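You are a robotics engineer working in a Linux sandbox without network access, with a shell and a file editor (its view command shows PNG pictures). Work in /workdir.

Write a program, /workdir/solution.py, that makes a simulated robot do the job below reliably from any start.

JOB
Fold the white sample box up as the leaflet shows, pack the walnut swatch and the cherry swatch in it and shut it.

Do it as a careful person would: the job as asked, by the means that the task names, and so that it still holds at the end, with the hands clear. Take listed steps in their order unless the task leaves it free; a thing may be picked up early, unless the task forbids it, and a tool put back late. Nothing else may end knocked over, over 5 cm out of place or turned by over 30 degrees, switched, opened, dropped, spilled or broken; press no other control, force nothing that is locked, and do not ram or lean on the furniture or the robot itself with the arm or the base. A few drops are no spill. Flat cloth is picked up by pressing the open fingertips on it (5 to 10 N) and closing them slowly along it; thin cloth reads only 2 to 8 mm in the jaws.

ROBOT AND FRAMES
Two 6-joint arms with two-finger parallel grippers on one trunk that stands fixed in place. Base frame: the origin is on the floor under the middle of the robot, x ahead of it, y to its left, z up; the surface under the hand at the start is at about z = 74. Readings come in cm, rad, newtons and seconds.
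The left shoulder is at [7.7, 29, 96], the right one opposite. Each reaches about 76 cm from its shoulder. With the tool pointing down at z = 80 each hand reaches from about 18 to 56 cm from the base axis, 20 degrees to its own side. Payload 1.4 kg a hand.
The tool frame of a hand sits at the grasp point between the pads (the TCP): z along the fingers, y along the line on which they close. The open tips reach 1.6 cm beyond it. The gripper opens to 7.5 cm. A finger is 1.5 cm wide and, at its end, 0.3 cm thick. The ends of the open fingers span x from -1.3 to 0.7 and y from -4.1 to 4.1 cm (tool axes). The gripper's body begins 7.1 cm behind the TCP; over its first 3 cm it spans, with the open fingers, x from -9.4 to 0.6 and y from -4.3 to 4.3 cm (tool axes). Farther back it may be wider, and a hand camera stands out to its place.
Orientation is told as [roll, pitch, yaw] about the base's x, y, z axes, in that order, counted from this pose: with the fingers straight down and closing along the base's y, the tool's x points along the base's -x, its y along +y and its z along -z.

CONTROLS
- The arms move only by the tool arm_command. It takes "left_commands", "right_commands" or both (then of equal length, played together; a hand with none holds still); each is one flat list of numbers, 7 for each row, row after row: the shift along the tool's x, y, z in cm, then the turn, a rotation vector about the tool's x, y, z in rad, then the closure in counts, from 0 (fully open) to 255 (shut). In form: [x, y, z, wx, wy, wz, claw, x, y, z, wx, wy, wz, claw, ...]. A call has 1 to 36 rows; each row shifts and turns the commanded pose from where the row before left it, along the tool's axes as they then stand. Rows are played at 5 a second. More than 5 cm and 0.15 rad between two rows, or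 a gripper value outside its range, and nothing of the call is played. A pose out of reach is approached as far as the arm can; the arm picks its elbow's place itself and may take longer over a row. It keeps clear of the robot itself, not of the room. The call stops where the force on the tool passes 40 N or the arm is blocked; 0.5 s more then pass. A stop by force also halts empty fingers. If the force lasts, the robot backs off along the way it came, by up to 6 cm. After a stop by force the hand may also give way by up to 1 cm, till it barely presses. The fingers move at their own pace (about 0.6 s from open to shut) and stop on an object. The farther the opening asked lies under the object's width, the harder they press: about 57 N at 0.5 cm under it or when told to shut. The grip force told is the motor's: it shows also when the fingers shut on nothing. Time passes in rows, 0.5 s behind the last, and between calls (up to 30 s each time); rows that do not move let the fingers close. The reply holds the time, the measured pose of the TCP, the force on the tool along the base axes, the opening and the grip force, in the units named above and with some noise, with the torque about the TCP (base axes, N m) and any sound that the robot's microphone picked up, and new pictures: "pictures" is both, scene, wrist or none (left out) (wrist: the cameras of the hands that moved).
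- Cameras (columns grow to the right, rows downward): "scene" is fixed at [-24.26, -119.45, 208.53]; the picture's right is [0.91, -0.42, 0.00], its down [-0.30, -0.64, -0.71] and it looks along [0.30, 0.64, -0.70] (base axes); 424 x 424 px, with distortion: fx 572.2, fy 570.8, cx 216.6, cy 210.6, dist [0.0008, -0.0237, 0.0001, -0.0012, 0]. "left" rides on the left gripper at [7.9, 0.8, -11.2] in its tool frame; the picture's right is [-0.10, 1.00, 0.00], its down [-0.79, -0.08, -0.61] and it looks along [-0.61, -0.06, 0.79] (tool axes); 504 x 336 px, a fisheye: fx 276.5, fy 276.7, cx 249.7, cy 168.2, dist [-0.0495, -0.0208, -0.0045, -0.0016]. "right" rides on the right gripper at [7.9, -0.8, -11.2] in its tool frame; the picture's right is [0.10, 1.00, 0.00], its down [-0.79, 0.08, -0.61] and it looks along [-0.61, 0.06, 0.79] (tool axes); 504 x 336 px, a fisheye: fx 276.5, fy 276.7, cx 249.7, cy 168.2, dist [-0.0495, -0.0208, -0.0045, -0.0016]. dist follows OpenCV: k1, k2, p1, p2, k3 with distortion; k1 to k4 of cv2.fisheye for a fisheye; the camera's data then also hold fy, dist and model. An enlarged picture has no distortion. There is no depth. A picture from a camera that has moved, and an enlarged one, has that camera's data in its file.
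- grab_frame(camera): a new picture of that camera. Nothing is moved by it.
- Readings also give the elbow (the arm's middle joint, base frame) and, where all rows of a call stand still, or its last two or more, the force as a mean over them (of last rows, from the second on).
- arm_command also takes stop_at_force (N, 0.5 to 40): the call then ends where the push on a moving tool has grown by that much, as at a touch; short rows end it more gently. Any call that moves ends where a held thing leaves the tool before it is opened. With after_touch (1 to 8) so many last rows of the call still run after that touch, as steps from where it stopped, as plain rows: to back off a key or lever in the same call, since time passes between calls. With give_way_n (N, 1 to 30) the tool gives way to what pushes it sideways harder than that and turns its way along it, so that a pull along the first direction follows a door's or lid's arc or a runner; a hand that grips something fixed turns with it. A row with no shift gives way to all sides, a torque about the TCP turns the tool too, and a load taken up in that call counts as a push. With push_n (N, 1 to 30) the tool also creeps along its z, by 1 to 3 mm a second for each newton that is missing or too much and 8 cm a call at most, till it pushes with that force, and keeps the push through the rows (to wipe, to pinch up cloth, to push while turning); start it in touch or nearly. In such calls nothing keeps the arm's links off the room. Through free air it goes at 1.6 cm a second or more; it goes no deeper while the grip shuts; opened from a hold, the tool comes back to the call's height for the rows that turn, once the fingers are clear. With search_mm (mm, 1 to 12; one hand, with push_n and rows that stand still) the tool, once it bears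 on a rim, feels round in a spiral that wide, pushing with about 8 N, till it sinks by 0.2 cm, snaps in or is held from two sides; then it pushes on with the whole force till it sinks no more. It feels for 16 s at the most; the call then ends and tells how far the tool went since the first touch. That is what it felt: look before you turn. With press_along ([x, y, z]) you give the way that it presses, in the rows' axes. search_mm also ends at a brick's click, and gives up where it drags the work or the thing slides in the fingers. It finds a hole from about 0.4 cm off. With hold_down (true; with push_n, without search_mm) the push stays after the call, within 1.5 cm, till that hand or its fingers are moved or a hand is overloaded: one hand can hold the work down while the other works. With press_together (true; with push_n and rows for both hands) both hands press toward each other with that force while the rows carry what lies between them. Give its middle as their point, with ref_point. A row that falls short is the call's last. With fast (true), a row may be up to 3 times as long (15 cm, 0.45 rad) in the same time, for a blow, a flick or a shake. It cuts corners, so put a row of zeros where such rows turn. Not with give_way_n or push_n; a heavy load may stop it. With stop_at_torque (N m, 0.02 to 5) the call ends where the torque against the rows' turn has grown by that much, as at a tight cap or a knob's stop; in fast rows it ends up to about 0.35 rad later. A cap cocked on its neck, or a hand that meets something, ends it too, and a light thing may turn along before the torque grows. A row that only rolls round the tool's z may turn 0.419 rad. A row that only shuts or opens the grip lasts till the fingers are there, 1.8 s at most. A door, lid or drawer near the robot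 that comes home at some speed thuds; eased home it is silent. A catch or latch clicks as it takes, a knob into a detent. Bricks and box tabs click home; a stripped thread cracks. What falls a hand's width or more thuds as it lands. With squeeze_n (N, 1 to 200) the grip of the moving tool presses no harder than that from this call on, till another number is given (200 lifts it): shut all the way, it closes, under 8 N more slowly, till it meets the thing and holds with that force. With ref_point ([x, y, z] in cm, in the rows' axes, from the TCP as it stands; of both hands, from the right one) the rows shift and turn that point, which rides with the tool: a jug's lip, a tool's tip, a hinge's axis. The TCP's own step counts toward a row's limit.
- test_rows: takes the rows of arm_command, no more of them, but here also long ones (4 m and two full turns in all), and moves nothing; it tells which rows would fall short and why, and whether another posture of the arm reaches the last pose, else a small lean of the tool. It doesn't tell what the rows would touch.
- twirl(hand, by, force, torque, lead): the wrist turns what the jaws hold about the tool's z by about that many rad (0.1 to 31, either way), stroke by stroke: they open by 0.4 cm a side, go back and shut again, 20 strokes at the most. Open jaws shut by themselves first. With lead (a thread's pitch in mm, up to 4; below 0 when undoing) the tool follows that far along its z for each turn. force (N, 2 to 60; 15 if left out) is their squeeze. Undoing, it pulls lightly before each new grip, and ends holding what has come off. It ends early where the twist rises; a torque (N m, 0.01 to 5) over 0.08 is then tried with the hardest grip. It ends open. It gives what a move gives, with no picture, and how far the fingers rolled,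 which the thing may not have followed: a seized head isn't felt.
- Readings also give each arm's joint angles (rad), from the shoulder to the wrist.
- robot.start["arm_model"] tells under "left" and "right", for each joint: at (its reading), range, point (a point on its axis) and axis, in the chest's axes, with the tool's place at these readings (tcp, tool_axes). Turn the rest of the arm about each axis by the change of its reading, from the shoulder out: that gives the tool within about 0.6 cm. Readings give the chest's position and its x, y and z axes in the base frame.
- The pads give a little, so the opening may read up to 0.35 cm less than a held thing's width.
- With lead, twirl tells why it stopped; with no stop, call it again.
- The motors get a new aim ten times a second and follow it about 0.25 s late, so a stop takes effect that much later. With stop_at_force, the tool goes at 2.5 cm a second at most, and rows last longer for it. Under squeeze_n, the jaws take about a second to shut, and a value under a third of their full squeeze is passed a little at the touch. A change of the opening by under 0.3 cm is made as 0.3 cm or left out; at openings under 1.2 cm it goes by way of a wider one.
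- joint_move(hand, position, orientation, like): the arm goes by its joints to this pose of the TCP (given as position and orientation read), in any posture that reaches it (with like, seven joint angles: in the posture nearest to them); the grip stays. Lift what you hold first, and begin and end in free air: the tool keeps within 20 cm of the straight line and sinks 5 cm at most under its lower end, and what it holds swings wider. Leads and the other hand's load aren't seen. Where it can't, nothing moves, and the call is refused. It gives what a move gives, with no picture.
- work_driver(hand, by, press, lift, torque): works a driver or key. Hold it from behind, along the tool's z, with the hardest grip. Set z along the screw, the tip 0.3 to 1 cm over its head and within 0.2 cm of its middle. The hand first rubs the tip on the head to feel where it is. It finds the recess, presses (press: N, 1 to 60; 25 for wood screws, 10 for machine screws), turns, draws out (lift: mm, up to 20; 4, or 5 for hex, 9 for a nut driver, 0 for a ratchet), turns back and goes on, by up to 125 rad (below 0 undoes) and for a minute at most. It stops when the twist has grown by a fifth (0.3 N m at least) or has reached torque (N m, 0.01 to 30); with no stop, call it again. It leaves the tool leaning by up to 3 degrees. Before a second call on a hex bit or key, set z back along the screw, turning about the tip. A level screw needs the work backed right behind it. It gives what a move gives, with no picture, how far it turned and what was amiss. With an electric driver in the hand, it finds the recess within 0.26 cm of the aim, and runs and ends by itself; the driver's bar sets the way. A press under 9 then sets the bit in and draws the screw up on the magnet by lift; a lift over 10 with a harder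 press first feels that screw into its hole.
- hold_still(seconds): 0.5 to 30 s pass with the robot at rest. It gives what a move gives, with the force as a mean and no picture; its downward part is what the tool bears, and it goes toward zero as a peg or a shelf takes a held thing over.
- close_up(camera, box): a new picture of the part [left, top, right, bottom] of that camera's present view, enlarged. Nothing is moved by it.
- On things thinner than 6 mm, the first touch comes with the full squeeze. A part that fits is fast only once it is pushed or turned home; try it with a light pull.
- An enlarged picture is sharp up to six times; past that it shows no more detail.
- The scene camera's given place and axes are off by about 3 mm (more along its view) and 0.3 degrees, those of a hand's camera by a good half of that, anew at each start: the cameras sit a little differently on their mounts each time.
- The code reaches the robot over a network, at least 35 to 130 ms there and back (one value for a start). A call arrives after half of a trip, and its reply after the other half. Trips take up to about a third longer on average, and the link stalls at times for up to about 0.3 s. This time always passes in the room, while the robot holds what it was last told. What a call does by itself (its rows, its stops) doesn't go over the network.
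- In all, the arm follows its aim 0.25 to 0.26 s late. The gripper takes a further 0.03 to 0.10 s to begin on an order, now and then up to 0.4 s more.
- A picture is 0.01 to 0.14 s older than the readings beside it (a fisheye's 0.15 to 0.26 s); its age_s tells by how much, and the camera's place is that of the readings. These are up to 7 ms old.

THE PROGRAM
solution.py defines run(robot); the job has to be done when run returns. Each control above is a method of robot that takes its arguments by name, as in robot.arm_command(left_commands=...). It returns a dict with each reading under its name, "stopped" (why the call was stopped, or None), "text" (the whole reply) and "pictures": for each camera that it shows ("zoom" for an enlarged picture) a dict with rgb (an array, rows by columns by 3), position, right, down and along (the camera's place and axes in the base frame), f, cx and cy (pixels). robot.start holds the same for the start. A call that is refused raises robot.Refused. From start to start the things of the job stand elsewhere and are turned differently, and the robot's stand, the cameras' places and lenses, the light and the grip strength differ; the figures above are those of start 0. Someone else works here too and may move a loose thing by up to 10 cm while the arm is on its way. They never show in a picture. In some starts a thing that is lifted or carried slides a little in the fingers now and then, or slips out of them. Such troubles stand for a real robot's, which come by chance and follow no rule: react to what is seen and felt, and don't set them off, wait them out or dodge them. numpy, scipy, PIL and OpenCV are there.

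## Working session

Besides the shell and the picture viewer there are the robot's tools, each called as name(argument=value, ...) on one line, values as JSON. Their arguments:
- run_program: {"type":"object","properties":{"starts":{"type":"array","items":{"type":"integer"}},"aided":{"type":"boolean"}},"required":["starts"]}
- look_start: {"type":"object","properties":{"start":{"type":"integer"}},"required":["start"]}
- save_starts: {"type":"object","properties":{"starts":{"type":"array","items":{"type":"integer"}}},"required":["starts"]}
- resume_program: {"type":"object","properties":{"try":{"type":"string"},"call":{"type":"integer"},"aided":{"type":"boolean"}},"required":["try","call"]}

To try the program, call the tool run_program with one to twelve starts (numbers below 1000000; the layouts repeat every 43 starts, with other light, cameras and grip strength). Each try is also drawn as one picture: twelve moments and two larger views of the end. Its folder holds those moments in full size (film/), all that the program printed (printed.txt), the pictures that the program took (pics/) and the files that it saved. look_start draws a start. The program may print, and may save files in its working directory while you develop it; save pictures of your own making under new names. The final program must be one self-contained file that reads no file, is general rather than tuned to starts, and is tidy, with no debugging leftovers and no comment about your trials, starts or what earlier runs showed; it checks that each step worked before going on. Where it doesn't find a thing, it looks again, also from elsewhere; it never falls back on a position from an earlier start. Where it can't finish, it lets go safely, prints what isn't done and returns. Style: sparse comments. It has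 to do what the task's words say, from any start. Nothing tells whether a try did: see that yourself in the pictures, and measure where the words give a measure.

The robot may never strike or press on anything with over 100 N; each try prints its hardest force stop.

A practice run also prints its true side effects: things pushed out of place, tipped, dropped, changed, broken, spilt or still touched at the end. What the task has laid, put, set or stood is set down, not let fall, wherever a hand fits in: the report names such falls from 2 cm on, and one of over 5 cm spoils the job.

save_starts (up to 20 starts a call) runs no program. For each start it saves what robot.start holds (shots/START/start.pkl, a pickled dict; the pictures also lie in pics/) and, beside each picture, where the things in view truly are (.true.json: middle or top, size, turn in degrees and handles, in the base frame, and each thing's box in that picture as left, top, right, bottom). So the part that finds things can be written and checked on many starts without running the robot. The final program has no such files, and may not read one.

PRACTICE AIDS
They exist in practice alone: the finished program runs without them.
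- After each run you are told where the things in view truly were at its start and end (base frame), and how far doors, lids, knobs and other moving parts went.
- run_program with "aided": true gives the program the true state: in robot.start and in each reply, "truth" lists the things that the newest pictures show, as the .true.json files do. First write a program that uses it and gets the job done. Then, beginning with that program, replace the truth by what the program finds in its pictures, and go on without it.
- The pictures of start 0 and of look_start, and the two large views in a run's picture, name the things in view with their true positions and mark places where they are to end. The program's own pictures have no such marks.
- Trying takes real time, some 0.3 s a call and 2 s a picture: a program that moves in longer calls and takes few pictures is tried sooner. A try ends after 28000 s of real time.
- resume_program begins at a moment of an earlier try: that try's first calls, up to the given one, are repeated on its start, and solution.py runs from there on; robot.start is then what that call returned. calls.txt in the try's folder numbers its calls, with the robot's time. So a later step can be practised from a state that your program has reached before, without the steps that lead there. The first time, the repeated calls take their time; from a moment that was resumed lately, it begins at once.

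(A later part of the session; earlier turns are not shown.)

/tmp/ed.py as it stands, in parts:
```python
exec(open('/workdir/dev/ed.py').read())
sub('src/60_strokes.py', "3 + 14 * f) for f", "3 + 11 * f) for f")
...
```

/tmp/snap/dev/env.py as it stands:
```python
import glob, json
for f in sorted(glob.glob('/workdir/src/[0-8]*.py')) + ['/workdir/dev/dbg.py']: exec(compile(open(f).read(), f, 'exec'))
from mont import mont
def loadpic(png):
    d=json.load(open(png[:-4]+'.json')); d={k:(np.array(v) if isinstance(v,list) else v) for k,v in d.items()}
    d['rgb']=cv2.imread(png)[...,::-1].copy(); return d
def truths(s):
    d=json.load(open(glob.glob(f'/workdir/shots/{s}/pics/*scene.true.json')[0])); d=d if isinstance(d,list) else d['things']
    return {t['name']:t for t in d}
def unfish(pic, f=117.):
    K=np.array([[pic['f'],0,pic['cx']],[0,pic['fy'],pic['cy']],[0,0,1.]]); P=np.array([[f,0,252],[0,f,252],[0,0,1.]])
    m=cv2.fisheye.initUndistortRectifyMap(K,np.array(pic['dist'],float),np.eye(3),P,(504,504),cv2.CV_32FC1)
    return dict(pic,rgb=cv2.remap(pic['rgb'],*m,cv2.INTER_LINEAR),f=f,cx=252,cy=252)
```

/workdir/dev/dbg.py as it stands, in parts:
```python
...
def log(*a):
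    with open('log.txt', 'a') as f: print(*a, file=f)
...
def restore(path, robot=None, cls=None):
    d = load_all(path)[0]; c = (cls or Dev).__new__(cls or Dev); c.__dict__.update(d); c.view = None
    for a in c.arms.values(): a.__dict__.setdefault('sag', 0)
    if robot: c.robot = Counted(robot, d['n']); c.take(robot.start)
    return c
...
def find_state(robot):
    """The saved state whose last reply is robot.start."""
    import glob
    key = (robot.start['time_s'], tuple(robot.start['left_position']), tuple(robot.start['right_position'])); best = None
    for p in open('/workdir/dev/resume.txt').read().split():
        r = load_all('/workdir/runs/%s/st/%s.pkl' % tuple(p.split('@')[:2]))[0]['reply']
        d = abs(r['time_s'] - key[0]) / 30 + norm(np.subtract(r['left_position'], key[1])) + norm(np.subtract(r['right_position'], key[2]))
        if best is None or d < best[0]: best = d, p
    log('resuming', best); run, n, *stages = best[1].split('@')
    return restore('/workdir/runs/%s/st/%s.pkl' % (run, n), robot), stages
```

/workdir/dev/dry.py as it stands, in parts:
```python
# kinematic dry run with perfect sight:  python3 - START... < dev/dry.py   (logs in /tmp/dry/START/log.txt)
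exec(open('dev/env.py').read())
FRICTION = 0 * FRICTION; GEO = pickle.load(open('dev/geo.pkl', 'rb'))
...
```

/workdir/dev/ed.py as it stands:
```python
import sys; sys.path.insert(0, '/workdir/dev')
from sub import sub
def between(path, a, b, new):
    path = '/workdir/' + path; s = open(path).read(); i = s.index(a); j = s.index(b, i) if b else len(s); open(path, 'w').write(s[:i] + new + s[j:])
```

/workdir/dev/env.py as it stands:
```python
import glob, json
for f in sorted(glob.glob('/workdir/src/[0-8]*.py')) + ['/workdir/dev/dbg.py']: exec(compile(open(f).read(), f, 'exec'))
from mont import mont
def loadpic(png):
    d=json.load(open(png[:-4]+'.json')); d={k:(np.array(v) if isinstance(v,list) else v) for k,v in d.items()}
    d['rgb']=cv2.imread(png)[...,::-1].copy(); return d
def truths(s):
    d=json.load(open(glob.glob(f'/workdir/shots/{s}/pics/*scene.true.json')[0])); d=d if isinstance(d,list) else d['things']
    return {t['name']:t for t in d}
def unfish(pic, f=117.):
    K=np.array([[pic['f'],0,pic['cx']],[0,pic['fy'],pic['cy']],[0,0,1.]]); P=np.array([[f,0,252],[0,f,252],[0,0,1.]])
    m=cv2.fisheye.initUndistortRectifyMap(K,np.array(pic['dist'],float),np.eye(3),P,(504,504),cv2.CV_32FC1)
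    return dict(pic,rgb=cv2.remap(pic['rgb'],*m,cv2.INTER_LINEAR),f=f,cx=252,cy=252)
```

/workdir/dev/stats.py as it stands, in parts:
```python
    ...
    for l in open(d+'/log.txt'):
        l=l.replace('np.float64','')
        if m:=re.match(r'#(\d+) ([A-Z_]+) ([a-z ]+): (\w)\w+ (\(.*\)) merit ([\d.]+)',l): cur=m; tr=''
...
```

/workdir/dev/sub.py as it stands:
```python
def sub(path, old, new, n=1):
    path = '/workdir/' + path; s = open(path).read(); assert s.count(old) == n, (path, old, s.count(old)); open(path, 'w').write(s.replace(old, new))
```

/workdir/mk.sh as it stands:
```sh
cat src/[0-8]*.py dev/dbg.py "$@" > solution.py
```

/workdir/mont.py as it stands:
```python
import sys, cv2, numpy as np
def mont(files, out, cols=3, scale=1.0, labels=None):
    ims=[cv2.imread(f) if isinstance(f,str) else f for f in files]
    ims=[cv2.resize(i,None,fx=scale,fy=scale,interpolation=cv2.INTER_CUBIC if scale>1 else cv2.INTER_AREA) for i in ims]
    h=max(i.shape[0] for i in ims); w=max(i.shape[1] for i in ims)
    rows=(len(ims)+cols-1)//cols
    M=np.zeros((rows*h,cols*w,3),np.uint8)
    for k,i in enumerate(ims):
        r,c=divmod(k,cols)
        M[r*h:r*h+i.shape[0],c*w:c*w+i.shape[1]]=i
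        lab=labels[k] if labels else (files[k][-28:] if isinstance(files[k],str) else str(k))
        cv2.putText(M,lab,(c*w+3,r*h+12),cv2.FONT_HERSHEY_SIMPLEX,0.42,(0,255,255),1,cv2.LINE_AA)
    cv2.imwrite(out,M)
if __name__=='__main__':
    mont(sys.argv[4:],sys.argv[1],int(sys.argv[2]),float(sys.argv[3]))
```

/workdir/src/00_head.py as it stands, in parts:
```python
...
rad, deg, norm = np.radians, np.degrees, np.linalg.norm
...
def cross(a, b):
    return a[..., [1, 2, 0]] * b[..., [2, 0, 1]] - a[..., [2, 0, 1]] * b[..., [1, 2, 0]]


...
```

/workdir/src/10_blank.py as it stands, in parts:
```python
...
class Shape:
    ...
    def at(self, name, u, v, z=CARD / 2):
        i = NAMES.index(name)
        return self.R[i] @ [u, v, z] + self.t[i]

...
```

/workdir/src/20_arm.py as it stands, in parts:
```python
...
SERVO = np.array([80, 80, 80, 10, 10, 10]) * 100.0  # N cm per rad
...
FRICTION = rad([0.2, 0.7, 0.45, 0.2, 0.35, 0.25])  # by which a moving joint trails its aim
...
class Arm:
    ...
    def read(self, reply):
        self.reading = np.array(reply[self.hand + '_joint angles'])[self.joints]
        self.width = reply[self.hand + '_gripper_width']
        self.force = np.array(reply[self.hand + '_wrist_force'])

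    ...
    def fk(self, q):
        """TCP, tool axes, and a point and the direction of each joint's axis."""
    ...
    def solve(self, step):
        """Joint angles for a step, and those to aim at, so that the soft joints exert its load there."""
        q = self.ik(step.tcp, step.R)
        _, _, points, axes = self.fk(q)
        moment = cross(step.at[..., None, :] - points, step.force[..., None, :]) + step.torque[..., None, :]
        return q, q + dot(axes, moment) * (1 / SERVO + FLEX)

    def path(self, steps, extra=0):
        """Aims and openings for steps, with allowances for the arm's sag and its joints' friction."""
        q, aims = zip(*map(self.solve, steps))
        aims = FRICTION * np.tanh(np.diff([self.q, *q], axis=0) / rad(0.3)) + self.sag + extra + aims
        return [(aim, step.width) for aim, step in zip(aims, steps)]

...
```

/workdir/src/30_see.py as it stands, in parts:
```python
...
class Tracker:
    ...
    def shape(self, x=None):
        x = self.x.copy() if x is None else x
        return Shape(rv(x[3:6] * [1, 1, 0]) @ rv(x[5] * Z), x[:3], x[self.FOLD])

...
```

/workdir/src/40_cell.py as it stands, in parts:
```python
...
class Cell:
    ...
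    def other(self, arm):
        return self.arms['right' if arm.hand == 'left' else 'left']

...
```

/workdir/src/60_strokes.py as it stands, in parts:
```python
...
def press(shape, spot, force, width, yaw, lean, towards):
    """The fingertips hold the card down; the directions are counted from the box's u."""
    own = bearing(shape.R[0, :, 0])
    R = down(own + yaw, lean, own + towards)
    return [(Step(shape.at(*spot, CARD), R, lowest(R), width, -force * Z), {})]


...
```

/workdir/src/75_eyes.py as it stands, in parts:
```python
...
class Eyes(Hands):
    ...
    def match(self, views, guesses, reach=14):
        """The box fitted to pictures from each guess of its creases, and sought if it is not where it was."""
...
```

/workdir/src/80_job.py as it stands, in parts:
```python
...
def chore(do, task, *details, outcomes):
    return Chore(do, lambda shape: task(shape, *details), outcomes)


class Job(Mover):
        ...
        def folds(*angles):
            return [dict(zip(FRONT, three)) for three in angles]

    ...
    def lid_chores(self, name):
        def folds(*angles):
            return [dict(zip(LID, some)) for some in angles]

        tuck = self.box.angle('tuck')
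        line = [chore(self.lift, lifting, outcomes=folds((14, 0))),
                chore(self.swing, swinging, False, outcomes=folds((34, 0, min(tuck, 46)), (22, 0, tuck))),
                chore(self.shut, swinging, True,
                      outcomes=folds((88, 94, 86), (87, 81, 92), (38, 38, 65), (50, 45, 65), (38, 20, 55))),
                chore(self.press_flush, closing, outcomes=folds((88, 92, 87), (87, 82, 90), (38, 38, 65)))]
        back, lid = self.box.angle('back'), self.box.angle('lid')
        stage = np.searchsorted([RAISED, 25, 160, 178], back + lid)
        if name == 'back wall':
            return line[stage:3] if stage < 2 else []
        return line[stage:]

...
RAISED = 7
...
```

```bash
cd /workdir && cat src/30_see.py | sed -n 60,176p
```

```text
        fall = np.nan_to_num(line[:, :-4] - line[:, 4:])
        before, here, after, steps = fall[:, :-2], fall[:, 1:-1], fall[:, 2:], steps[3:-3]
        peak = (here >= before) & (here > after) & (before > 0) & (after > 0) & (np.abs(steps) <= reach[:, None])
        score = np.where(peak, np.minimum(here, 0.2) * np.exp(-0.5 * (steps / reach[:, None]) ** 2), 0)
        best = np.arange(len(uv)), score.argmax(1)
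        bend = np.minimum(before[best] - 2 * here[best] + after[best], -1e-6)
        return steps[best[1]] + 0.25 * (before[best] - after[best]) / bend, score[best] / 0.2


def sample(image, uv):
    return cv2.remap(image, np.asarray(uv, np.float32), None, cv2.INTER_LINEAR, borderValue=[np.nan] * 4)


class Tracker:
    """Kalman filter over the box's place, its creases, and each arm's joint offsets and camera mount."""
    SHIFT, TURN, FOLD = slice(0, 3), slice(3, 6), slice(6, 6 + len(NAMES))
    last = None  # the joint angles of the last picture

    def __init__(self, table):
        self.x = np.zeros(self.FOLD.stop + 36)
        self.x[2] = table
        arm = np.r_[rad([1, 1, 1, 1.5, 1.5, 2]), np.zeros(6), [0.15] * 3, rad([0.2] * 3)]
        self.C = np.diag(np.r_[2, 2, 0.2, 0, 0, 0.1, np.zeros(len(NAMES)), arm, arm] ** 2)

    def own(self, arm):
        """The states of an arm: joint offsets, their part that holds for one picture only, and the camera mount."""
        return self.FOLD.stop + 18 * HANDS.index(arm.hand) + np.arange(18)

    def doubt(self, index, sigma, value=None):
        """Forget what is known of these states."""
        self.C[index, :], self.C[:, index] = 0, 0
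        where = np.arange(len(self.x))[index]
        self.C[where, where] = np.square(sigma)
        if value is not None:
            self.x[index] = value

    @property
    def pose(self):
        return np.array([*self.x[:2], deg(self.x[5])])

    def put(self, pose, shift, degrees):
        self.doubt([0, 1, 5], [shift, shift, rad(degrees)], [*pose[:2], rad(pose[2])])

    def may_have_moved(self, shift, degrees):
        self.C[[0, 1, 5], [0, 1, 5]] += np.square([shift, shift, rad(degrees)])

    def expect(self, folds, sigma):
        for name, degrees in folds.items():
            self.doubt(self.FOLD.start + NAMES.index(name), rad(sigma), rad(degrees))

    def angle(self, name):
        return deg(self.x[self.FOLD][NAMES.index(name)])

    def shape(self, x=None):
        x = self.x.copy() if x is None else x
        return Shape(rv(x[3:6] * [1, 1, 0]) @ rv(x[5] * Z), x[:3], x[self.FOLD])

    def place(self, view, x):
        """Put the view's camera where the state says it is; returns the twists that would move it."""
        own = x[self.own(view.arm)]
        p, R, points, axes = view.arm.fk(view.q + own[:6] + own[6:12])
        view.eye, view.M = p + R @ (view.mount[0] + own[12:15]), R @ rv(own[15:]) @ view.mount[1]
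        joints = np.column_stack([axes, cross(points, axes)])
        return np.vstack([joints, joints, np.column_stack([np.zeros((3, 3)), R.T]),
                          np.column_stack([R.T, cross(view.eye, R.T)])])

    def jacobian(self, view, x, shape, idx, P, normal):
        twists = np.zeros((len(x), 6))
        twists[self.own(view.arm)] = -self.place(view, x)
        twists[self.SHIFT, 3:] = np.eye(3)
        twists[self.TURN] = np.column_stack([np.eye(3), cross(x[:3], np.eye(3))])
        hinges = np.einsum('nij,nj->ni', shape.R, HINGE)
        twists[self.FOLD] = np.column_stack([hinges, cross(np.einsum('nij,nj->ni', shape.R, CREASE) + shape.t, hinges)])
        slope = view.slope(P, normal)
        J = np.column_stack([cross(P, slope), slope]) @ twists.T
        J[:, self.FOLD] *= CARRIED[:, EDGE_PANEL[idx]].T
        return J, norm(slope, axis=1)

    def fitted(self, view, folds={}, pose=None, sigma=5):
        """A copy that has started from a guess and matched the blank's borders to a hand's picture.

        Its found and missed count the border samples in sight that the picture does and does not bear out.
        """
        new = deepcopy(self)
        if not np.array_equal(view.q, self.last):
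            new.doubt(self.own(view.arm)[6:12], rad(0.25), 0)
        new.expect(folds, sigma)
        new.last = view.q
        if pose is not None:
            new.put(pose, 0.7, 2)
        new.found = new.missed = 0
        x, C = new.x.copy(), new.C
        for share in (1, 0.7, 0.45, 0.25, 0.12, 0.05, 0, 0):
            shape = self.shape(x)
            self.place(view, x)
            idx, P, uv, normal = view.borders(shape)
            if len(idx) < 10:
                return new
            J, scale = self.jacobian(view, x, shape, idx, P, normal)
            noise = np.hypot(0.4, 0.05 * scale)
            wide = np.sqrt(np.sum(J @ (share ** 2 * new.C + C * (share < 0.3)) * J, 1))
            reach = np.minimum(2.5 * wide + 4 * noise, 45)
            offset, strength = view.edges(uv, normal, reach)
            rest, spread = offset, np.maximum(reach / 4, noise)
            for _ in range(4):
                weight = (strength > 0.25) / (8 * spread ** 2 + 8 * rest ** 2)
                A = J.T @ (weight[:, None] * J)
                C = new.C @ np.linalg.inv(np.eye(len(x)) + A @ new.C)
                step = new.x - x + C @ (J.T @ (weight * offset) + A @ (x - new.x))
                rest = offset - J @ step
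            x = x + step
        new.x, new.C = x, (C + C.T) / 2
        matched = ((strength > 0.25) & (np.abs(rest) < 2.5 * noise))[np.isfinite(sample(view.tone, uv[None])[0])]
        new.found, new.missed = matched.sum(), (~matched).sum()
        return new
```

```bash
cd /workdir && export OMP_NUM_THREADS=1 OPENBLAS_NUM_THREADS=1 && python3 - <<'E'
exec(open('dev/env.py').read())
import glob
rows=[]
for d in sorted(glob.glob('runs/068_*')):
    L=open(d+'/log.txt').read().replace('np.float64','').split('\n')
    for i,l in enumerate(L):
        m=re.match(r'#(\d+) ([A-Z_]+) ([a-z ]+): (\w+) (\(.*\)) merit ([\d.]+) help (\(\(.*)',l)
        if not m or not os.path.exists(d+'/st/%s.pkl'%m[1]): continue
        c=restore(d+'/st/%s.pkl'%m[1]); h=eval(m[7]); arm=c.other(c.arms[m[4]])
        step=press(c.box.shape(),*h)[0][0]; q,aim=arm.solve(step)
        stop=''
        for k in L[i+1:i+6]:
            if k.startswith('#'): break
            if 'its limit' in k and arm.hand in k: stop='STOP'
        _,_,pts,ax=arm.fk(q); J=np.vstack([cross(ax,step.tcp-pts).T,ax.T]); Ji=np.linalg.inv(J.T)[:3]
        rows.append((norm(Ji*(FRICTION*SERVO),axis=None),h[1],stop,m[2],arm.hand[0],deg(q).round(),step.at.round()))
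rows.sort(key=lambda r:-r[0])
for i,r in enumerate(rows):
    if i<8 or r[2]: print(i,'%.1f'%r[0],*r[1:])
print(len(rows),np.percentile([r[0] for r in rows],[10,50,90]))
E
grep -h "its limit" runs/068_*/log.txt | sed 's/.*row [0-9]* //; s/(the read.*//' | sort | uniq -c | sort -rn | head
```

```text
0 16.7 20  CARRY_OVER r [30. 75. 35. 70. 90. 28.] [47. -4. 74.]
1 15.6 20  CARRY_OVER l [ 5. 79. 37. 82. 69. 48.] [48. 17. 74.]
2 13.6 14  SWING r [  20.   73.   40.   75.   56. -105.] [50. -7. 74.]
3 13.1 14  SWING r [ 24.  73.  41.  69.  55. -94.] [50. -3. 74.]
4 12.9 14  SWING r [ 24.  72.  42.  69.  55. -95.] [50. -4. 74.]
5 12.6 25  CARRY_OVER r [41. 71. 42. 66. 90. 28.] [41.  3. 74.]
6 12.0 25  CARRY_OVER r [43. 73. 44. 71. 78. 58.] [35.  7. 74.]
7 11.7 16  TURN_EAR r [ 32.  72.  44.  60.  76. 104.] [47.  6. 74.]
10 10.3 20 STOP CARRY_OVER l [14. 70. 49. 75. 90. -1.] [46. 20. 74.]
48 6.6 20 STOP CARRY_OVER l [ 11.  56.  73.  51.  90. -38.] [49. 24. 74.]
170 [5.   5.38 8.96]
      6 (left hand): the force on the tool passed its limit at 40 N 
      2 (right hand): the force on the tool passed its limit at 40 N 
      1 (right hand): the force on the tool passed its limit at 44 N 
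      1 (right hand): the force on the tool passed its limit at 42 N 
      1 (right hand): the force on the tool passed its limit at 41 N 
      1 (left hand): the force on the tool passed its limit at 48 N 
      1 (left hand): the force on the tool passed its limit at 46 N 
      1 (left hand): the force on the tool passed its limit at 41 N 
```

```bash
cd /workdir && python3 - <<'E'
exec(open('/workdir/dev/ed.py').read())
sub('src/80_job.py', "        stage = np.searchsorted([RAISED, 25, 160, 178], back + lid)\n", "        stage = np.searchsorted([RAISED, 25, 160, 177.5] if tuck > 72 else [RAISED, 25], back + lid)\n")
sub('src/80_job.py', "chore(self.press_flush, closing, outcomes=folds((88, 92, 87), (87, 82, 90), (38, 38, 65)))]", "chore(self.press_flush, closing, outcomes=folds((88, 94, 86), (87, 82, 90), (50, 45, 65)))]")
E
cat dev/full.py; sh mk.sh dev/full.py; python3 -c "import ast;ast.parse(open('solution.py').read())"; cp -r src old/src_v8
```

```text
def run(robot): drive(Dev(Counted(robot)))
```

run_program(starts=[18,19,20,21,22,23,24,25,26,27,28,29], aided=true)

```text
start 18: the program ran to its end; ended at 1275 s after 810 calls; force stops 0; side effects: none; picture: runs/071_start18/film.png
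truly, at the start (base frame, cm): white sample box middle [31.9, 13.8, 74.1], turned 14.0 degrees; walnut swatch middle [25.3, -18.1, 74.8], turned 115.0 degrees; white sample box inside top [31.8, 13.9, 74.3], turned 14.0 degrees; cherry swatch middle [42.0, -12.3, 74.8], turned 100.0 degrees; white sample box front wall middle [34.5, 3.6, 74.1], turned to -0.0 degrees (shut 90.0, open 0.0); white sample box left side middle [20.2, 10.8, 74.1], turned to 0.0 degrees (shut 90.0, open 0.0); white sample box back wall middle [29.3, 24.0, 74.1], turned to -0.0 degrees (shut 90.0, open 0.0); white sample box wall top middle [35.1, 1.0, 74.1], turned to -0.0 degrees (shut 90.0, open 0.0); white sample box right side middle [43.5, 16.7, 74.1], turned to 0.0 degrees (shut 90.0, open 0.0); white sample box left front ear middle [22.9, 0.4, 74.1], turned to -0.0 degrees (shut 90.0, open 0.0); white sample box inner wall middle [35.8, -1.6, 74.1], turned to 0.0 degrees (shut 90.0, open 0.0); white sample box left back ear middle [17.6, 21.0, 74.1], turned to 0.0 degrees (shut 90.0, open 0.0); white sample box right front ear middle [46.1, 6.3, 74.1], turned to -0.0 degrees (shut 90.0, open 0.0); white sample box right back ear middle [40.9, 26.9, 74.1], turned to 0.0 degrees (shut 90.0, open 0.0); white sample box lid middle [26.8, 33.7, 74.1], turned to 0.0 degrees (shut 90.0, open 0.0); white sample box left lid wing middle [16.0, 31.2, 74.1], turned to 0.0 degrees (shut 90.0, open 0.0)
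truly, at the end (base frame, cm): white sample box middle [43.9, -7.9, 74.1], turned 17.0 degrees; walnut swatch middle [47.0, -5.8, 75.1], turned -72.0 degrees; white sample box inside top [43.9, -7.7, 74.3], turned 17.0 degrees; cherry swatch middle [39.6, -8.6, 75.1], turned 107.0 degrees; white sample box left front ear middle [39.8, -17.4, 76.5], turned to 89.6 degrees (shut 90.0, open 0.0); white sample box wall top middle [46.3, -15.4, 78.9], turned to 89.6 degrees (shut 90.0, open 0.0); white sample box front wall middle [46.4, -15.7, 76.5], turned to 89.4 degrees (shut 90.0, open 0.0); white sample box left side middle [34.7, -10.8, 76.5], turned to 89.7 degrees (shut 90.0, open 0.0); white sample box inner wall middle [46.1, -15.0, 76.5], turned to 89.6 degrees (shut 90.0, open 0.0); white sample box left lid wing middle [35.0, -10.2, 76.7], turned to 89.5 degrees (shut 90.0, open 0.0); leaflet middle [63.2, 29.8, 87.3], turned -89.0 degrees; white sample box lid flap middle [46.0, -14.6, 76.3], turned to 84.7 degrees (shut 90.0, open 0.0); white sample box lid middle [43.7, -7.2, 78.5], turned to 94.9 degrees (shut 90.0, open 0.0); white sample box right front ear middle [52.7, -13.4, 76.5], turned to 89.6 degrees (shut 90.0, open 0.0); white sample box left back ear middle [34.9, -2.5, 76.5], turned to 89.5 degrees (shut 90.0, open 0.0)
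truly, parts that move: white sample box front wall turns from 90 (shut) to 0 (open) degrees: -0 at the start, -0.2 to 90.9 on the way, 89.4 at the end; white sample box left side turns from 90 (shut) to 0 (open) degrees: 0 at the start, 0 to 155 on the way, 89.7 at the end; white sample box back wall turns from 90 (shut) to 0 (open) degrees: -0 at the start, -1.6 to 90.5 on the way, 87.5 at the end; white sample box wall top turns from 90 (shut) to 0 (open) degrees: -0 at the start, -0.3 to 90.2 on the way, 89.6 at the end; white sample box right side turns from 90 (shut) to 0 (open) degrees: 0 at the start, 0 to 154.7 on the way, 89.8 at the end; white sample box left front ear turns from 90 (shut) to 0 (open) degrees: -0 at the start, -50.5 to 172 on the way, 89.6 at the end; white sample box inner wall turns from 90 (shut) to 0 (open) degrees: 0 at the start, 0 to 109.9 on the way, 89.6 at the end; white sample box left back ear turns from 90 (shut) to 0 (open) degrees: 0 at the start, -59.5 to 172 on the way, 89.5 at the end
finished

start 19: the program ran to its end; ended at 1576 s after 988 calls; force stops 1, the hardest at 40 N; side effects: none; picture: runs/071_start19/film.png
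truly, at the start (base frame, cm): white sample box middle [29.9, 6.6, 74.1], turned -17.0 degrees; walnut swatch middle [27.5, -27.6, 74.8], turned -122.0 degrees; white sample box inside top [30.0, 6.8, 74.3], turned -17.0 degrees; cherry swatch middle [41.2, -18.2, 74.8], turned -37.0 degrees; white sample box left side middle [18.4, 10.2, 74.1], turned to 0.0 degrees (shut 90.0, open 0.0); white sample box front wall middle [26.8, -3.4, 74.1], turned to -0.0 degrees (shut 90.0, open 0.0); white sample box back wall middle [33.0, 16.7, 74.1], turned to -0.0 degrees (shut 90.0, open 0.0); white sample box wall top middle [26.0, -6.0, 74.1], turned to -0.0 degrees (shut 90.0, open 0.0); white sample box left front ear middle [15.3, -0.1, 74.1], turned to -0.0 degrees (shut 90.0, open 0.0); white sample box left back ear middle [21.6, 20.2, 74.1], turned to 0.0 degrees (shut 90.0, open 0.0); white sample box inner wall middle [25.2, -8.5, 74.1], turned to 0.0 degrees (shut 90.0, open 0.0); white sample box right side middle [41.4, 3.1, 74.1], turned to 0.0 degrees (shut 90.0, open 0.0); white sample box right front ear middle [38.2, -7.2, 74.1], turned to -0.0 degrees (shut 90.0, open 0.0); white sample box right back ear middle [44.5, 13.1, 74.1], turned to 0.0 degrees (shut 90.0, open 0.0); white sample box lid middle [36.0, 26.2, 74.1], turned to 0.0 degrees (shut 90.0, open 0.0); white sample box left lid wing middle [25.6, 29.8, 74.1], turned to 0.0 degrees (shut 90.0, open 0.0)
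truly, at the end (base frame, cm): white sample box middle [43.3, -6.3, 74.1], turned 17.0 degrees; walnut swatch middle [46.6, -5.5, 75.1], turned 106.0 degrees; white sample box inside top [43.2, -6.1, 74.3], turned 17.0 degrees; cherry swatch middle [39.3, -6.5, 75.1], turned 109.0 degrees; white sample box left front ear middle [39.0, -15.7, 76.5], turned to 89.6 degrees (shut 90.0, open 0.0); white sample box wall top middle [45.5, -13.8, 78.9], turned to 83.6 degrees (shut 90.0, open 0.0); white sample box front wall middle [45.6, -14.1, 76.5], turned to 89.4 degrees (shut 90.0, open 0.0); white sample box inner wall middle [45.4, -13.4, 76.6], turned to 95.7 degrees (shut 90.0, open 0.0); white sample box left side middle [34.0, -9.0, 76.5], turned to 89.7 degrees (shut 90.0, open 0.0); white sample box lid flap middle [45.3, -13.0, 76.3], turned to 84.8 degrees (shut 90.0, open 0.0); white sample box left lid wing middle [34.4, -8.4, 76.7], turned to 92.3 degrees (shut 90.0, open 0.0); white sample box right front ear middle [52.0, -11.8, 76.5], turned to 89.6 degrees (shut 90.0, open 0.0); white sample box lid middle [43.1, -5.6, 78.5], turned to 94.7 degrees (shut 90.0, open 0.0); white sample box left back ear middle [34.3, -0.7, 76.5], turned to 89.4 degrees (shut 90.0, open 0.0); white sample box back wall middle [40.9, 1.7, 76.5], turned to 87.6 degrees (shut 90.0, open 0.0); leaflet middle [65.4, 16.3, 87.3], turned -87.0 degrees
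truly, parts that move: white sample box left side turns from 90 (shut) to 0 (open) degrees: 0 at the start, 0 to 155 on the way, 89.7 at the end; white sample box front wall turns from 90 (shut) to 0 (open) degrees: -0 at the start, -0.3 to 90.9 on the way, 89.4 at the end; white sample box back wall turns from 90 (shut) to 0 (open) degrees: -0 at the start, -1.6 to 90.5 on the way, 87.6 at the end; white sample box wall top turns from 90 (shut) to 0 (open) degrees: -0 at the start, -0.9 to 97.6 on the way, 83.6 at the end; white sample box left front ear turns from 90 (shut) to 0 (open) degrees: -0 at the start, -50.5 to 172 on the way, 89.6 at the end; white sample box left back ear turns from 90 (shut) to 0 (open) degrees: 0 at the start, -59.2 to 172 on the way, 89.4 at the end; white sample box inner wall turns from 90 (shut) to 0 (open) degrees: 0 at the start, 0 to 109.9 on the way, 95.7 at the end; white sample box right side turns from 90 (shut) to 0 (open) degrees: 0 at the start, 0 to 160.8 on the way, 89.7 at the end
finished

start 20: the program ran to its end; ended at 1332 s after 838 calls; force stops 0; side effects: none; picture: runs/071_start20/film.png
truly, at the start (base frame, cm): white sample box middle [38.3, 18.9, 74.1], turned -5.0 degrees; walnut swatch middle [44.1, -10.6, 74.8], turned -78.0 degrees; white sample box inside top [38.3, 19.1, 74.3], turned -5.0 degrees; cherry swatch middle [66.3, -7.0, 74.8], turned -146.0 degrees; white sample box left side middle [26.3, 19.9, 74.1], turned to 0.0 degrees (shut 90.0, open 0.0); white sample box left front ear middle [25.5, 9.2, 74.1], turned to -0.0 degrees (shut 90.0, open 0.0); white sample box front wall middle [37.5, 8.4, 74.1], turned to -0.0 degrees (shut 90.0, open 0.0); white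 sample box left back ear middle [27.2, 30.3, 74.1], turned to 0.0 degrees (shut 90.0, open 0.0); white sample box wall top middle [37.2, 5.8, 74.1], turned to -0.0 degrees (shut 90.0, open 0.0); white sample box inner wall middle [37.0, 3.1, 74.1], turned to 0.0 degrees (shut 90.0, open 0.0); white sample box back wall middle [39.2, 29.4, 74.1], turned to -0.0 degrees (shut 90.0, open 0.0); white sample box right side middle [50.3, 18.0, 74.1], turned to 0.0 degrees (shut 90.0, open 0.0); white sample box right front ear middle [49.4, 7.3, 74.1], turned to -0.0 degrees (shut 90.0, open 0.0); white sample box left lid wing middle [29.0, 40.6, 74.1], turned to 0.0 degrees (shut 90.0, open 0.0); white sample box right back ear middle [51.1, 28.4, 74.1], turned to 0.0 degrees (shut 90.0, open 0.0); white sample box lid middle [40.0, 39.4, 74.1], turned to 0.0 degrees (shut 90.0, open 0.0)
truly, at the end (base frame, cm): white sample box middle [40.4, -10.6, 74.1], turned 20.0 degrees; walnut swatch middle [43.6, -8.8, 75.1], turned -69.0 degrees; white sample box inside top [40.3, -10.5, 74.3], turned 20.0 degrees; cherry swatch middle [36.7, -11.0, 75.1], turned -71.0 degrees; white sample box left front ear middle [36.8, -20.3, 76.5], turned to 89.6 degrees (shut 90.0, open 0.0); white sample box wall top middle [43.1, -18.0, 78.9], turned to 85.7 degrees (shut 90.0, open 0.0); white sample box front wall middle [43.2, -18.3, 76.5], turned to 89.4 degrees (shut 90.0, open 0.0); white sample box inner wall middle [43.0, -17.6, 76.6], turned to 93.5 degrees (shut 90.0, open 0.0); white sample box lid flap middle [42.8, -17.2, 76.3], turned to 84.6 degrees (shut 90.0, open 0.0); white sample box left side middle [31.4, -14.0, 76.5], turned to 90.1 degrees (shut 90.0, open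 0.0); white sample box left lid wing middle [31.6, -13.4, 76.7], turned to 89.6 degrees (shut 90.0, open 0.0); white sample box right front ear middle [49.4, -15.6, 76.5], turned to 89.6 degrees (shut 90.0, open 0.0); white sample box lid middle [40.2, -10.0, 78.5], turned to 95.0 degrees (shut 90.0, open 0.0); white sample box left back ear middle [31.1, -5.7, 76.5], turned to 89.4 degrees (shut 90.0, open 0.0); white sample box right lid wing middle [48.8, -7.0, 76.7], turned to 91.0 degrees (shut 90.0, open 0.0); white sample box right side middle [49.5, -7.3, 76.5], turned to 89.7 degrees (shut 90.0, open 0.0)
truly, parts that move: white sample box left side turns from 90 (shut) to 0 (open) degrees: 0 at the start, 0 to 157 on the way, 90.1 at the end; white sample box left front ear turns from 90 (shut) to 0 (open) degrees: -0 at the start, -66.2 to 172 on the way, 89.6 at the end; white sample box front wall turns from 90 (shut) to 0 (open) degrees: -0 at the start, -0.2 to 91.4 on the way, 89.4 at the end; white sample box left back ear turns from 90 (shut) to 0 (open) degrees: 0 at the start, -56.4 to 172 on the way, 89.4 at the end; white sample box wall top turns from 90 (shut) to 0 (open) degrees: -0 at the start, -0.6 to 98 on the way, 85.7 at the end; white sample box inner wall turns from 90 (shut) to 0 (open) degrees: 0 at the start, 0 to 109.3 on the way, 93.5 at the end; white sample box back wall turns from 90 (shut) to 0 (open) degrees: -0 at the start, -1.4 to 90.5 on the way, 87.5 at the end; white sample box right side turns from 90 (shut) to 0 (open) degrees: 0 at the start, 0 to 149 on the way, 89.7 at the end
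finished

start 21: the program ran to its end; ended at 1388 s after 849 calls; force stops 1, the hardest at 40 N; side effects: none; picture: runs/071_start21/film.png
truly, at the start (base frame, cm): white sample box middle [29.7, 14.4, 74.1], turned 2.0 degrees; walnut swatch middle [32.4, -13.7, 74.8], turned -158.0 degrees; white sample box inside top [29.7, 14.6, 74.3], turned 2.0 degrees; cherry swatch middle [37.9, -30.8, 74.8], turned -14.0 degrees; white sample box back wall middle [29.4, 24.9, 74.1], turned to -0.0 degrees (shut 90.0, open 0.0); white sample box front wall middle [30.1, 3.9, 74.1], turned to -0.0 degrees (shut 90.0, open 0.0); white sample box right side middle [41.8, 14.8, 74.1], turned to 0.0 degrees (shut 90.0, open 0.0); white sample box left side middle [17.7, 14.0, 74.1], turned to 0.0 degrees (shut 90.0, open 0.0); white sample box inner wall middle [30.3, -1.4, 74.1], turned to 0.0 degrees (shut 90.0, open 0.0); white sample box wall top middle [30.2, 1.2, 74.1], turned to -0.0 degrees (shut 90.0, open 0.0); white sample box right back ear middle [41.4, 25.3, 74.1], turned to 0.0 degrees (shut 90.0, open 0.0); white sample box left back ear middle [17.4, 24.5, 74.1], turned to 0.0 degrees (shut 90.0, open 0.0); white sample box right front ear middle [42.1, 4.1, 74.1], turned to -0.0 degrees (shut 90.0, open 0.0); white sample box left front ear middle [18.1, 3.3, 74.1], turned to -0.0 degrees (shut 90.0, open 0.0); white sample box lid middle [29.0, 34.9, 74.1], turned to 0.0 degrees (shut 90.0, open 0.0); white sample box right lid wing middle [40.0, 35.6, 74.1], turned to 0.0 degrees (shut 90.0, open 0.0)
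truly, at the end (base frame, cm): white sample box middle [42.2, -7.8, 74.1], turned 15.0 degrees; walnut swatch middle [44.9, -6.1, 75.1], turned -73.0 degrees; white sample box inside top [42.1, -7.7, 74.3], turned 15.0 degrees; cherry swatch middle [38.1, -8.4, 75.1], turned -74.0 degrees; white sample box lid flap middle [35.7, 16.4, 87.1], turned to 51.0 degrees (shut 90.0, open 0.0); white sample box left front ear middle [37.7, -17.1, 76.5], turned to 89.6 degrees (shut 90.0, open 0.0); white sample box lid middle [37.4, 10.0, 81.0], turned to 0.1 degrees (shut 90.0, open 0.0); white sample box right lid wing middle [46.5, 11.7, 82.6], turned to 90.0 degrees (shut 90.0, open 0.0); white sample box wall top middle [44.2, -15.4, 78.9], turned to 87.1 degrees (shut 90.0, open 0.0); white sample box front wall middle [44.3, -15.7, 76.5], turned to 89.4 degrees (shut 90.0, open 0.0); white sample box left lid wing middle [28.7, 7.0, 82.6], turned to 92.0 degrees (shut 90.0, open 0.0); white sample box inner wall middle [44.1, -15.0, 76.6], turned to 92.0 degrees (shut 90.0, open 0.0); white sample box left side middle [32.8, -10.3, 76.5], turned to 89.3 degrees (shut 90.0, open 0.0); white sample box right front ear middle [50.7, -13.6, 76.5], turned to 89.6 degrees (shut 90.0, open 0.0); white sample box back wall middle [39.5, 2.0, 75.5], turned to 33.3 degrees (shut 90.0, open 0.0); white sample box left back ear middle [33.4, -2.1, 76.5], turned to 89.9 degrees (shut 90.0, open 0.0)
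truly, parts that move: white sample box back wall turns from 90 (shut) to 0 (open) degrees: -0 at the start, -1.5 to 90.4 on the way, 33.3 at the end; white sample box front wall turns from 90 (shut) to 0 (open) degrees: -0 at the start, -0.2 to 90.8 on the way, 89.4 at the end; white sample box right side turns from 90 (shut) to 0 (open) degrees: 0 at the start, 0 to 154.5 on the way, 89.3 at the end; white sample box left side turns from 90 (shut) to 0 (open) degrees: 0 at the start, 0 to 152.8 on the way, 89.3 at the end; white sample box inner wall turns from 90 (shut) to 0 (open) degrees: 0 at the start, 0 to 109.9 on the way, 92 at the end; white sample box wall top turns from 90 (shut) to 0 (open) degrees: -0 at the start, -0.2 to 97.4 on the way, 87.1 at the end; white sample box right back ear turns from 90 (shut) to 0 (open) degrees: 0 at the start, -50.8 to 172 on the way, 89.9 at the end; white sample box left back ear turns from 90 (shut) to 0 (open) degrees: 0 at the start, -52.1 to 172 on the way, 89.9 at the end
gave up in pack a swatch could not be carried

start 22: the program ran to its end; ended at 1235 s after 743 calls; force stops 0; side effects: none; picture: runs/071_start22/film.png
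truly, at the start (base frame, cm): white sample box middle [36.8, -1.0, 74.1], turned 18.0 degrees; walnut swatch middle [23.0, -27.2, 74.8], turned 59.0 degrees; white sample box inside top [36.8, -0.8, 74.3], turned 18.0 degrees; cherry swatch middle [48.7, -23.7, 74.8], turned -160.0 degrees; white sample box left back ear middle [22.2, 5.3, 74.1], turned to 0.0 degrees (shut 90.0, open 0.0); white sample box left side middle [25.4, -4.7, 74.1], turned to 0.0 degrees (shut 90.0, open 0.0); white sample box left front ear middle [28.7, -14.9, 74.1], turned to -0.0 degrees (shut 90.0, open 0.0); white sample box back wall middle [33.6, 9.0, 74.1], turned to -0.0 degrees (shut 90.0, open 0.0); white sample box inner wall middle [41.7, -16.1, 74.1], turned to 0.0 degrees (shut 90.0, open 0.0); white sample box wall top middle [40.9, -13.6, 74.1], turned to -0.0 degrees (shut 90.0, open 0.0); white sample box left lid wing middle [19.9, 15.5, 74.1], turned to 0.0 degrees (shut 90.0, open 0.0); white sample box front wall middle [40.0, -11.0, 74.1], turned to -0.0 degrees (shut 90.0, open 0.0); white sample box lid middle [30.5, 18.5, 74.1], turned to 0.0 degrees (shut 90.0, open 0.0); white sample box right back ear middle [45.0, 12.6, 74.1], turned to 0.0 degrees (shut 90.0, open 0.0); white sample box right side middle [48.2, 2.7, 74.1], turned to 0.0 degrees (shut 90.0, open 0.0); white sample box right lid wing middle [40.9, 22.2, 74.1], turned to 0.0 degrees (shut 90.0, open 0.0)
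truly, at the end (base frame, cm): white sample box middle [43.4, -10.8, 74.1], turned 4.0 degrees; walnut swatch middle [39.3, -10.3, 75.1], turned 96.0 degrees; cherry swatch middle [46.8, -10.5, 75.1], turned 98.0 degrees; white sample box left front ear middle [37.3, -19.1, 76.5], turned to 89.6 degrees (shut 90.0, open 0.0); white sample box wall top middle [44.0, -18.6, 78.9], turned to 86.6 degrees (shut 90.0, open 0.0); white sample box front wall middle [44.0, -19.0, 76.5], turned to 89.4 degrees (shut 90.0, open 0.0); white sample box inner wall middle [44.0, -18.3, 76.6], turned to 92.6 degrees (shut 90.0, open 0.0); white sample box lid flap middle [43.9, -17.8, 76.3], turned to 84.7 degrees (shut 90.0, open 0.0); white sample box left side middle [33.8, -11.6, 76.5], turned to 89.7 degrees (shut 90.0, open 0.0); white sample box left lid wing middle [34.2, -11.0, 76.7], turned to 89.5 degrees (shut 90.0, open 0.0); white sample box right front ear middle [50.7, -18.1, 76.5], turned to 89.6 degrees (shut 90.0, open 0.0); white sample box lid middle [43.3, -10.1, 78.5], turned to 94.9 degrees (shut 90.0, open 0.0); white sample box left back ear middle [35.8, -3.5, 76.5], turned to 89.4 degrees (shut 90.0, open 0.0); white sample box right lid wing middle [52.5, -9.6, 76.7], turned to 92.0 degrees (shut 90.0, open 0.0); white sample box right side middle [53.0, -10.1, 76.5], turned to 89.7 degrees (shut 90.0, open 0.0); white sample box back wall middle [42.8, -2.6, 76.5], turned to 87.5 degrees (shut 90.0, open 0.0)
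truly, parts that move: white sample box left back ear turns from 90 (shut) to 0 (open) degrees: 0 at the start, -60.6 to 172 on the way, 89.4 at the end; white sample box left side turns from 90 (shut) to 0 (open) degrees: 0 at the start, 0 to 155.3 on the way, 89.7 at the end; white sample box left front ear turns from 90 (shut) to 0 (open) degrees: -0 at the start, -51.2 to 172 on the way, 89.6 at the end; white sample box back wall turns from 90 (shut) to 0 (open) degrees: -0 at the start, -1.3 to 90.5 on the way, 87.5 at the end; white sample box inner wall turns from 90 (shut) to 0 (open) degrees: 0 at the start, 0 to 104 on the way, 92.6 at the end; white sample box wall top turns from 90 (shut) to 0 (open) degrees: -0 at the start, -0.3 to 97.9 on the way, 86.6 at the end; white sample box left lid wing turns from 90 (shut) to 0 (open) degrees: 0 at the start, 0 to 172 on the way, 89.5 at the end; white sample box front wall turns from 90 (shut) to 0 (open) degrees: -0 at the start, -0.2 to 90.7 on the way, 89.4 at the end
finished

start 23: the program ran to its end; ended at 1311 s after 794 calls; force stops 1, the hardest at 42 N; side effects: none; picture: runs/071_start23/film.png
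truly, at the start (base frame, cm): white sample box middle [37.5, 17.0, 74.1], turned -4.0 degrees; walnut swatch middle [37.0, -12.4, 74.8], turned -171.0 degrees; white sample box inside top [37.5, 17.2, 74.3], turned -4.0 degrees; cherry swatch middle [52.6, -22.3, 74.8], turned -125.0 degrees; white sample box inner wall middle [36.4, 1.2, 74.1], turned to 0.0 degrees (shut 90.0, open 0.0); white sample box left side middle [25.5, 17.9, 74.1], turned to 0.0 degrees (shut 90.0, open 0.0); white sample box back wall middle [38.2, 27.5, 74.1], turned to -0.0 degrees (shut 90.0, open 0.0); white sample box wall top middle [36.6, 3.8, 74.1], turned to -0.0 degrees (shut 90.0, open 0.0); white sample box front wall middle [36.8, 6.5, 74.1], turned to -0.0 degrees (shut 90.0, open 0.0); white sample box left back ear middle [26.3, 28.3, 74.1], turned to 0.0 degrees (shut 90.0, open 0.0); white sample box right side middle [49.5, 16.2, 74.1], turned to 0.0 degrees (shut 90.0, open 0.0); white sample box left front ear middle [24.8, 7.1, 74.1], turned to -0.0 degrees (shut 90.0, open 0.0); white sample box right back ear middle [50.2, 26.6, 74.1], turned to 0.0 degrees (shut 90.0, open 0.0); white sample box right front ear middle [48.7, 5.5, 74.1], turned to -0.0 degrees (shut 90.0, open 0.0); white sample box lid middle [38.9, 37.5, 74.1], turned to 0.0 degrees (shut 90.0, open 0.0); white sample box left lid wing middle [28.0, 38.6, 74.1], turned to 0.0 degrees (shut 90.0, open 0.0)
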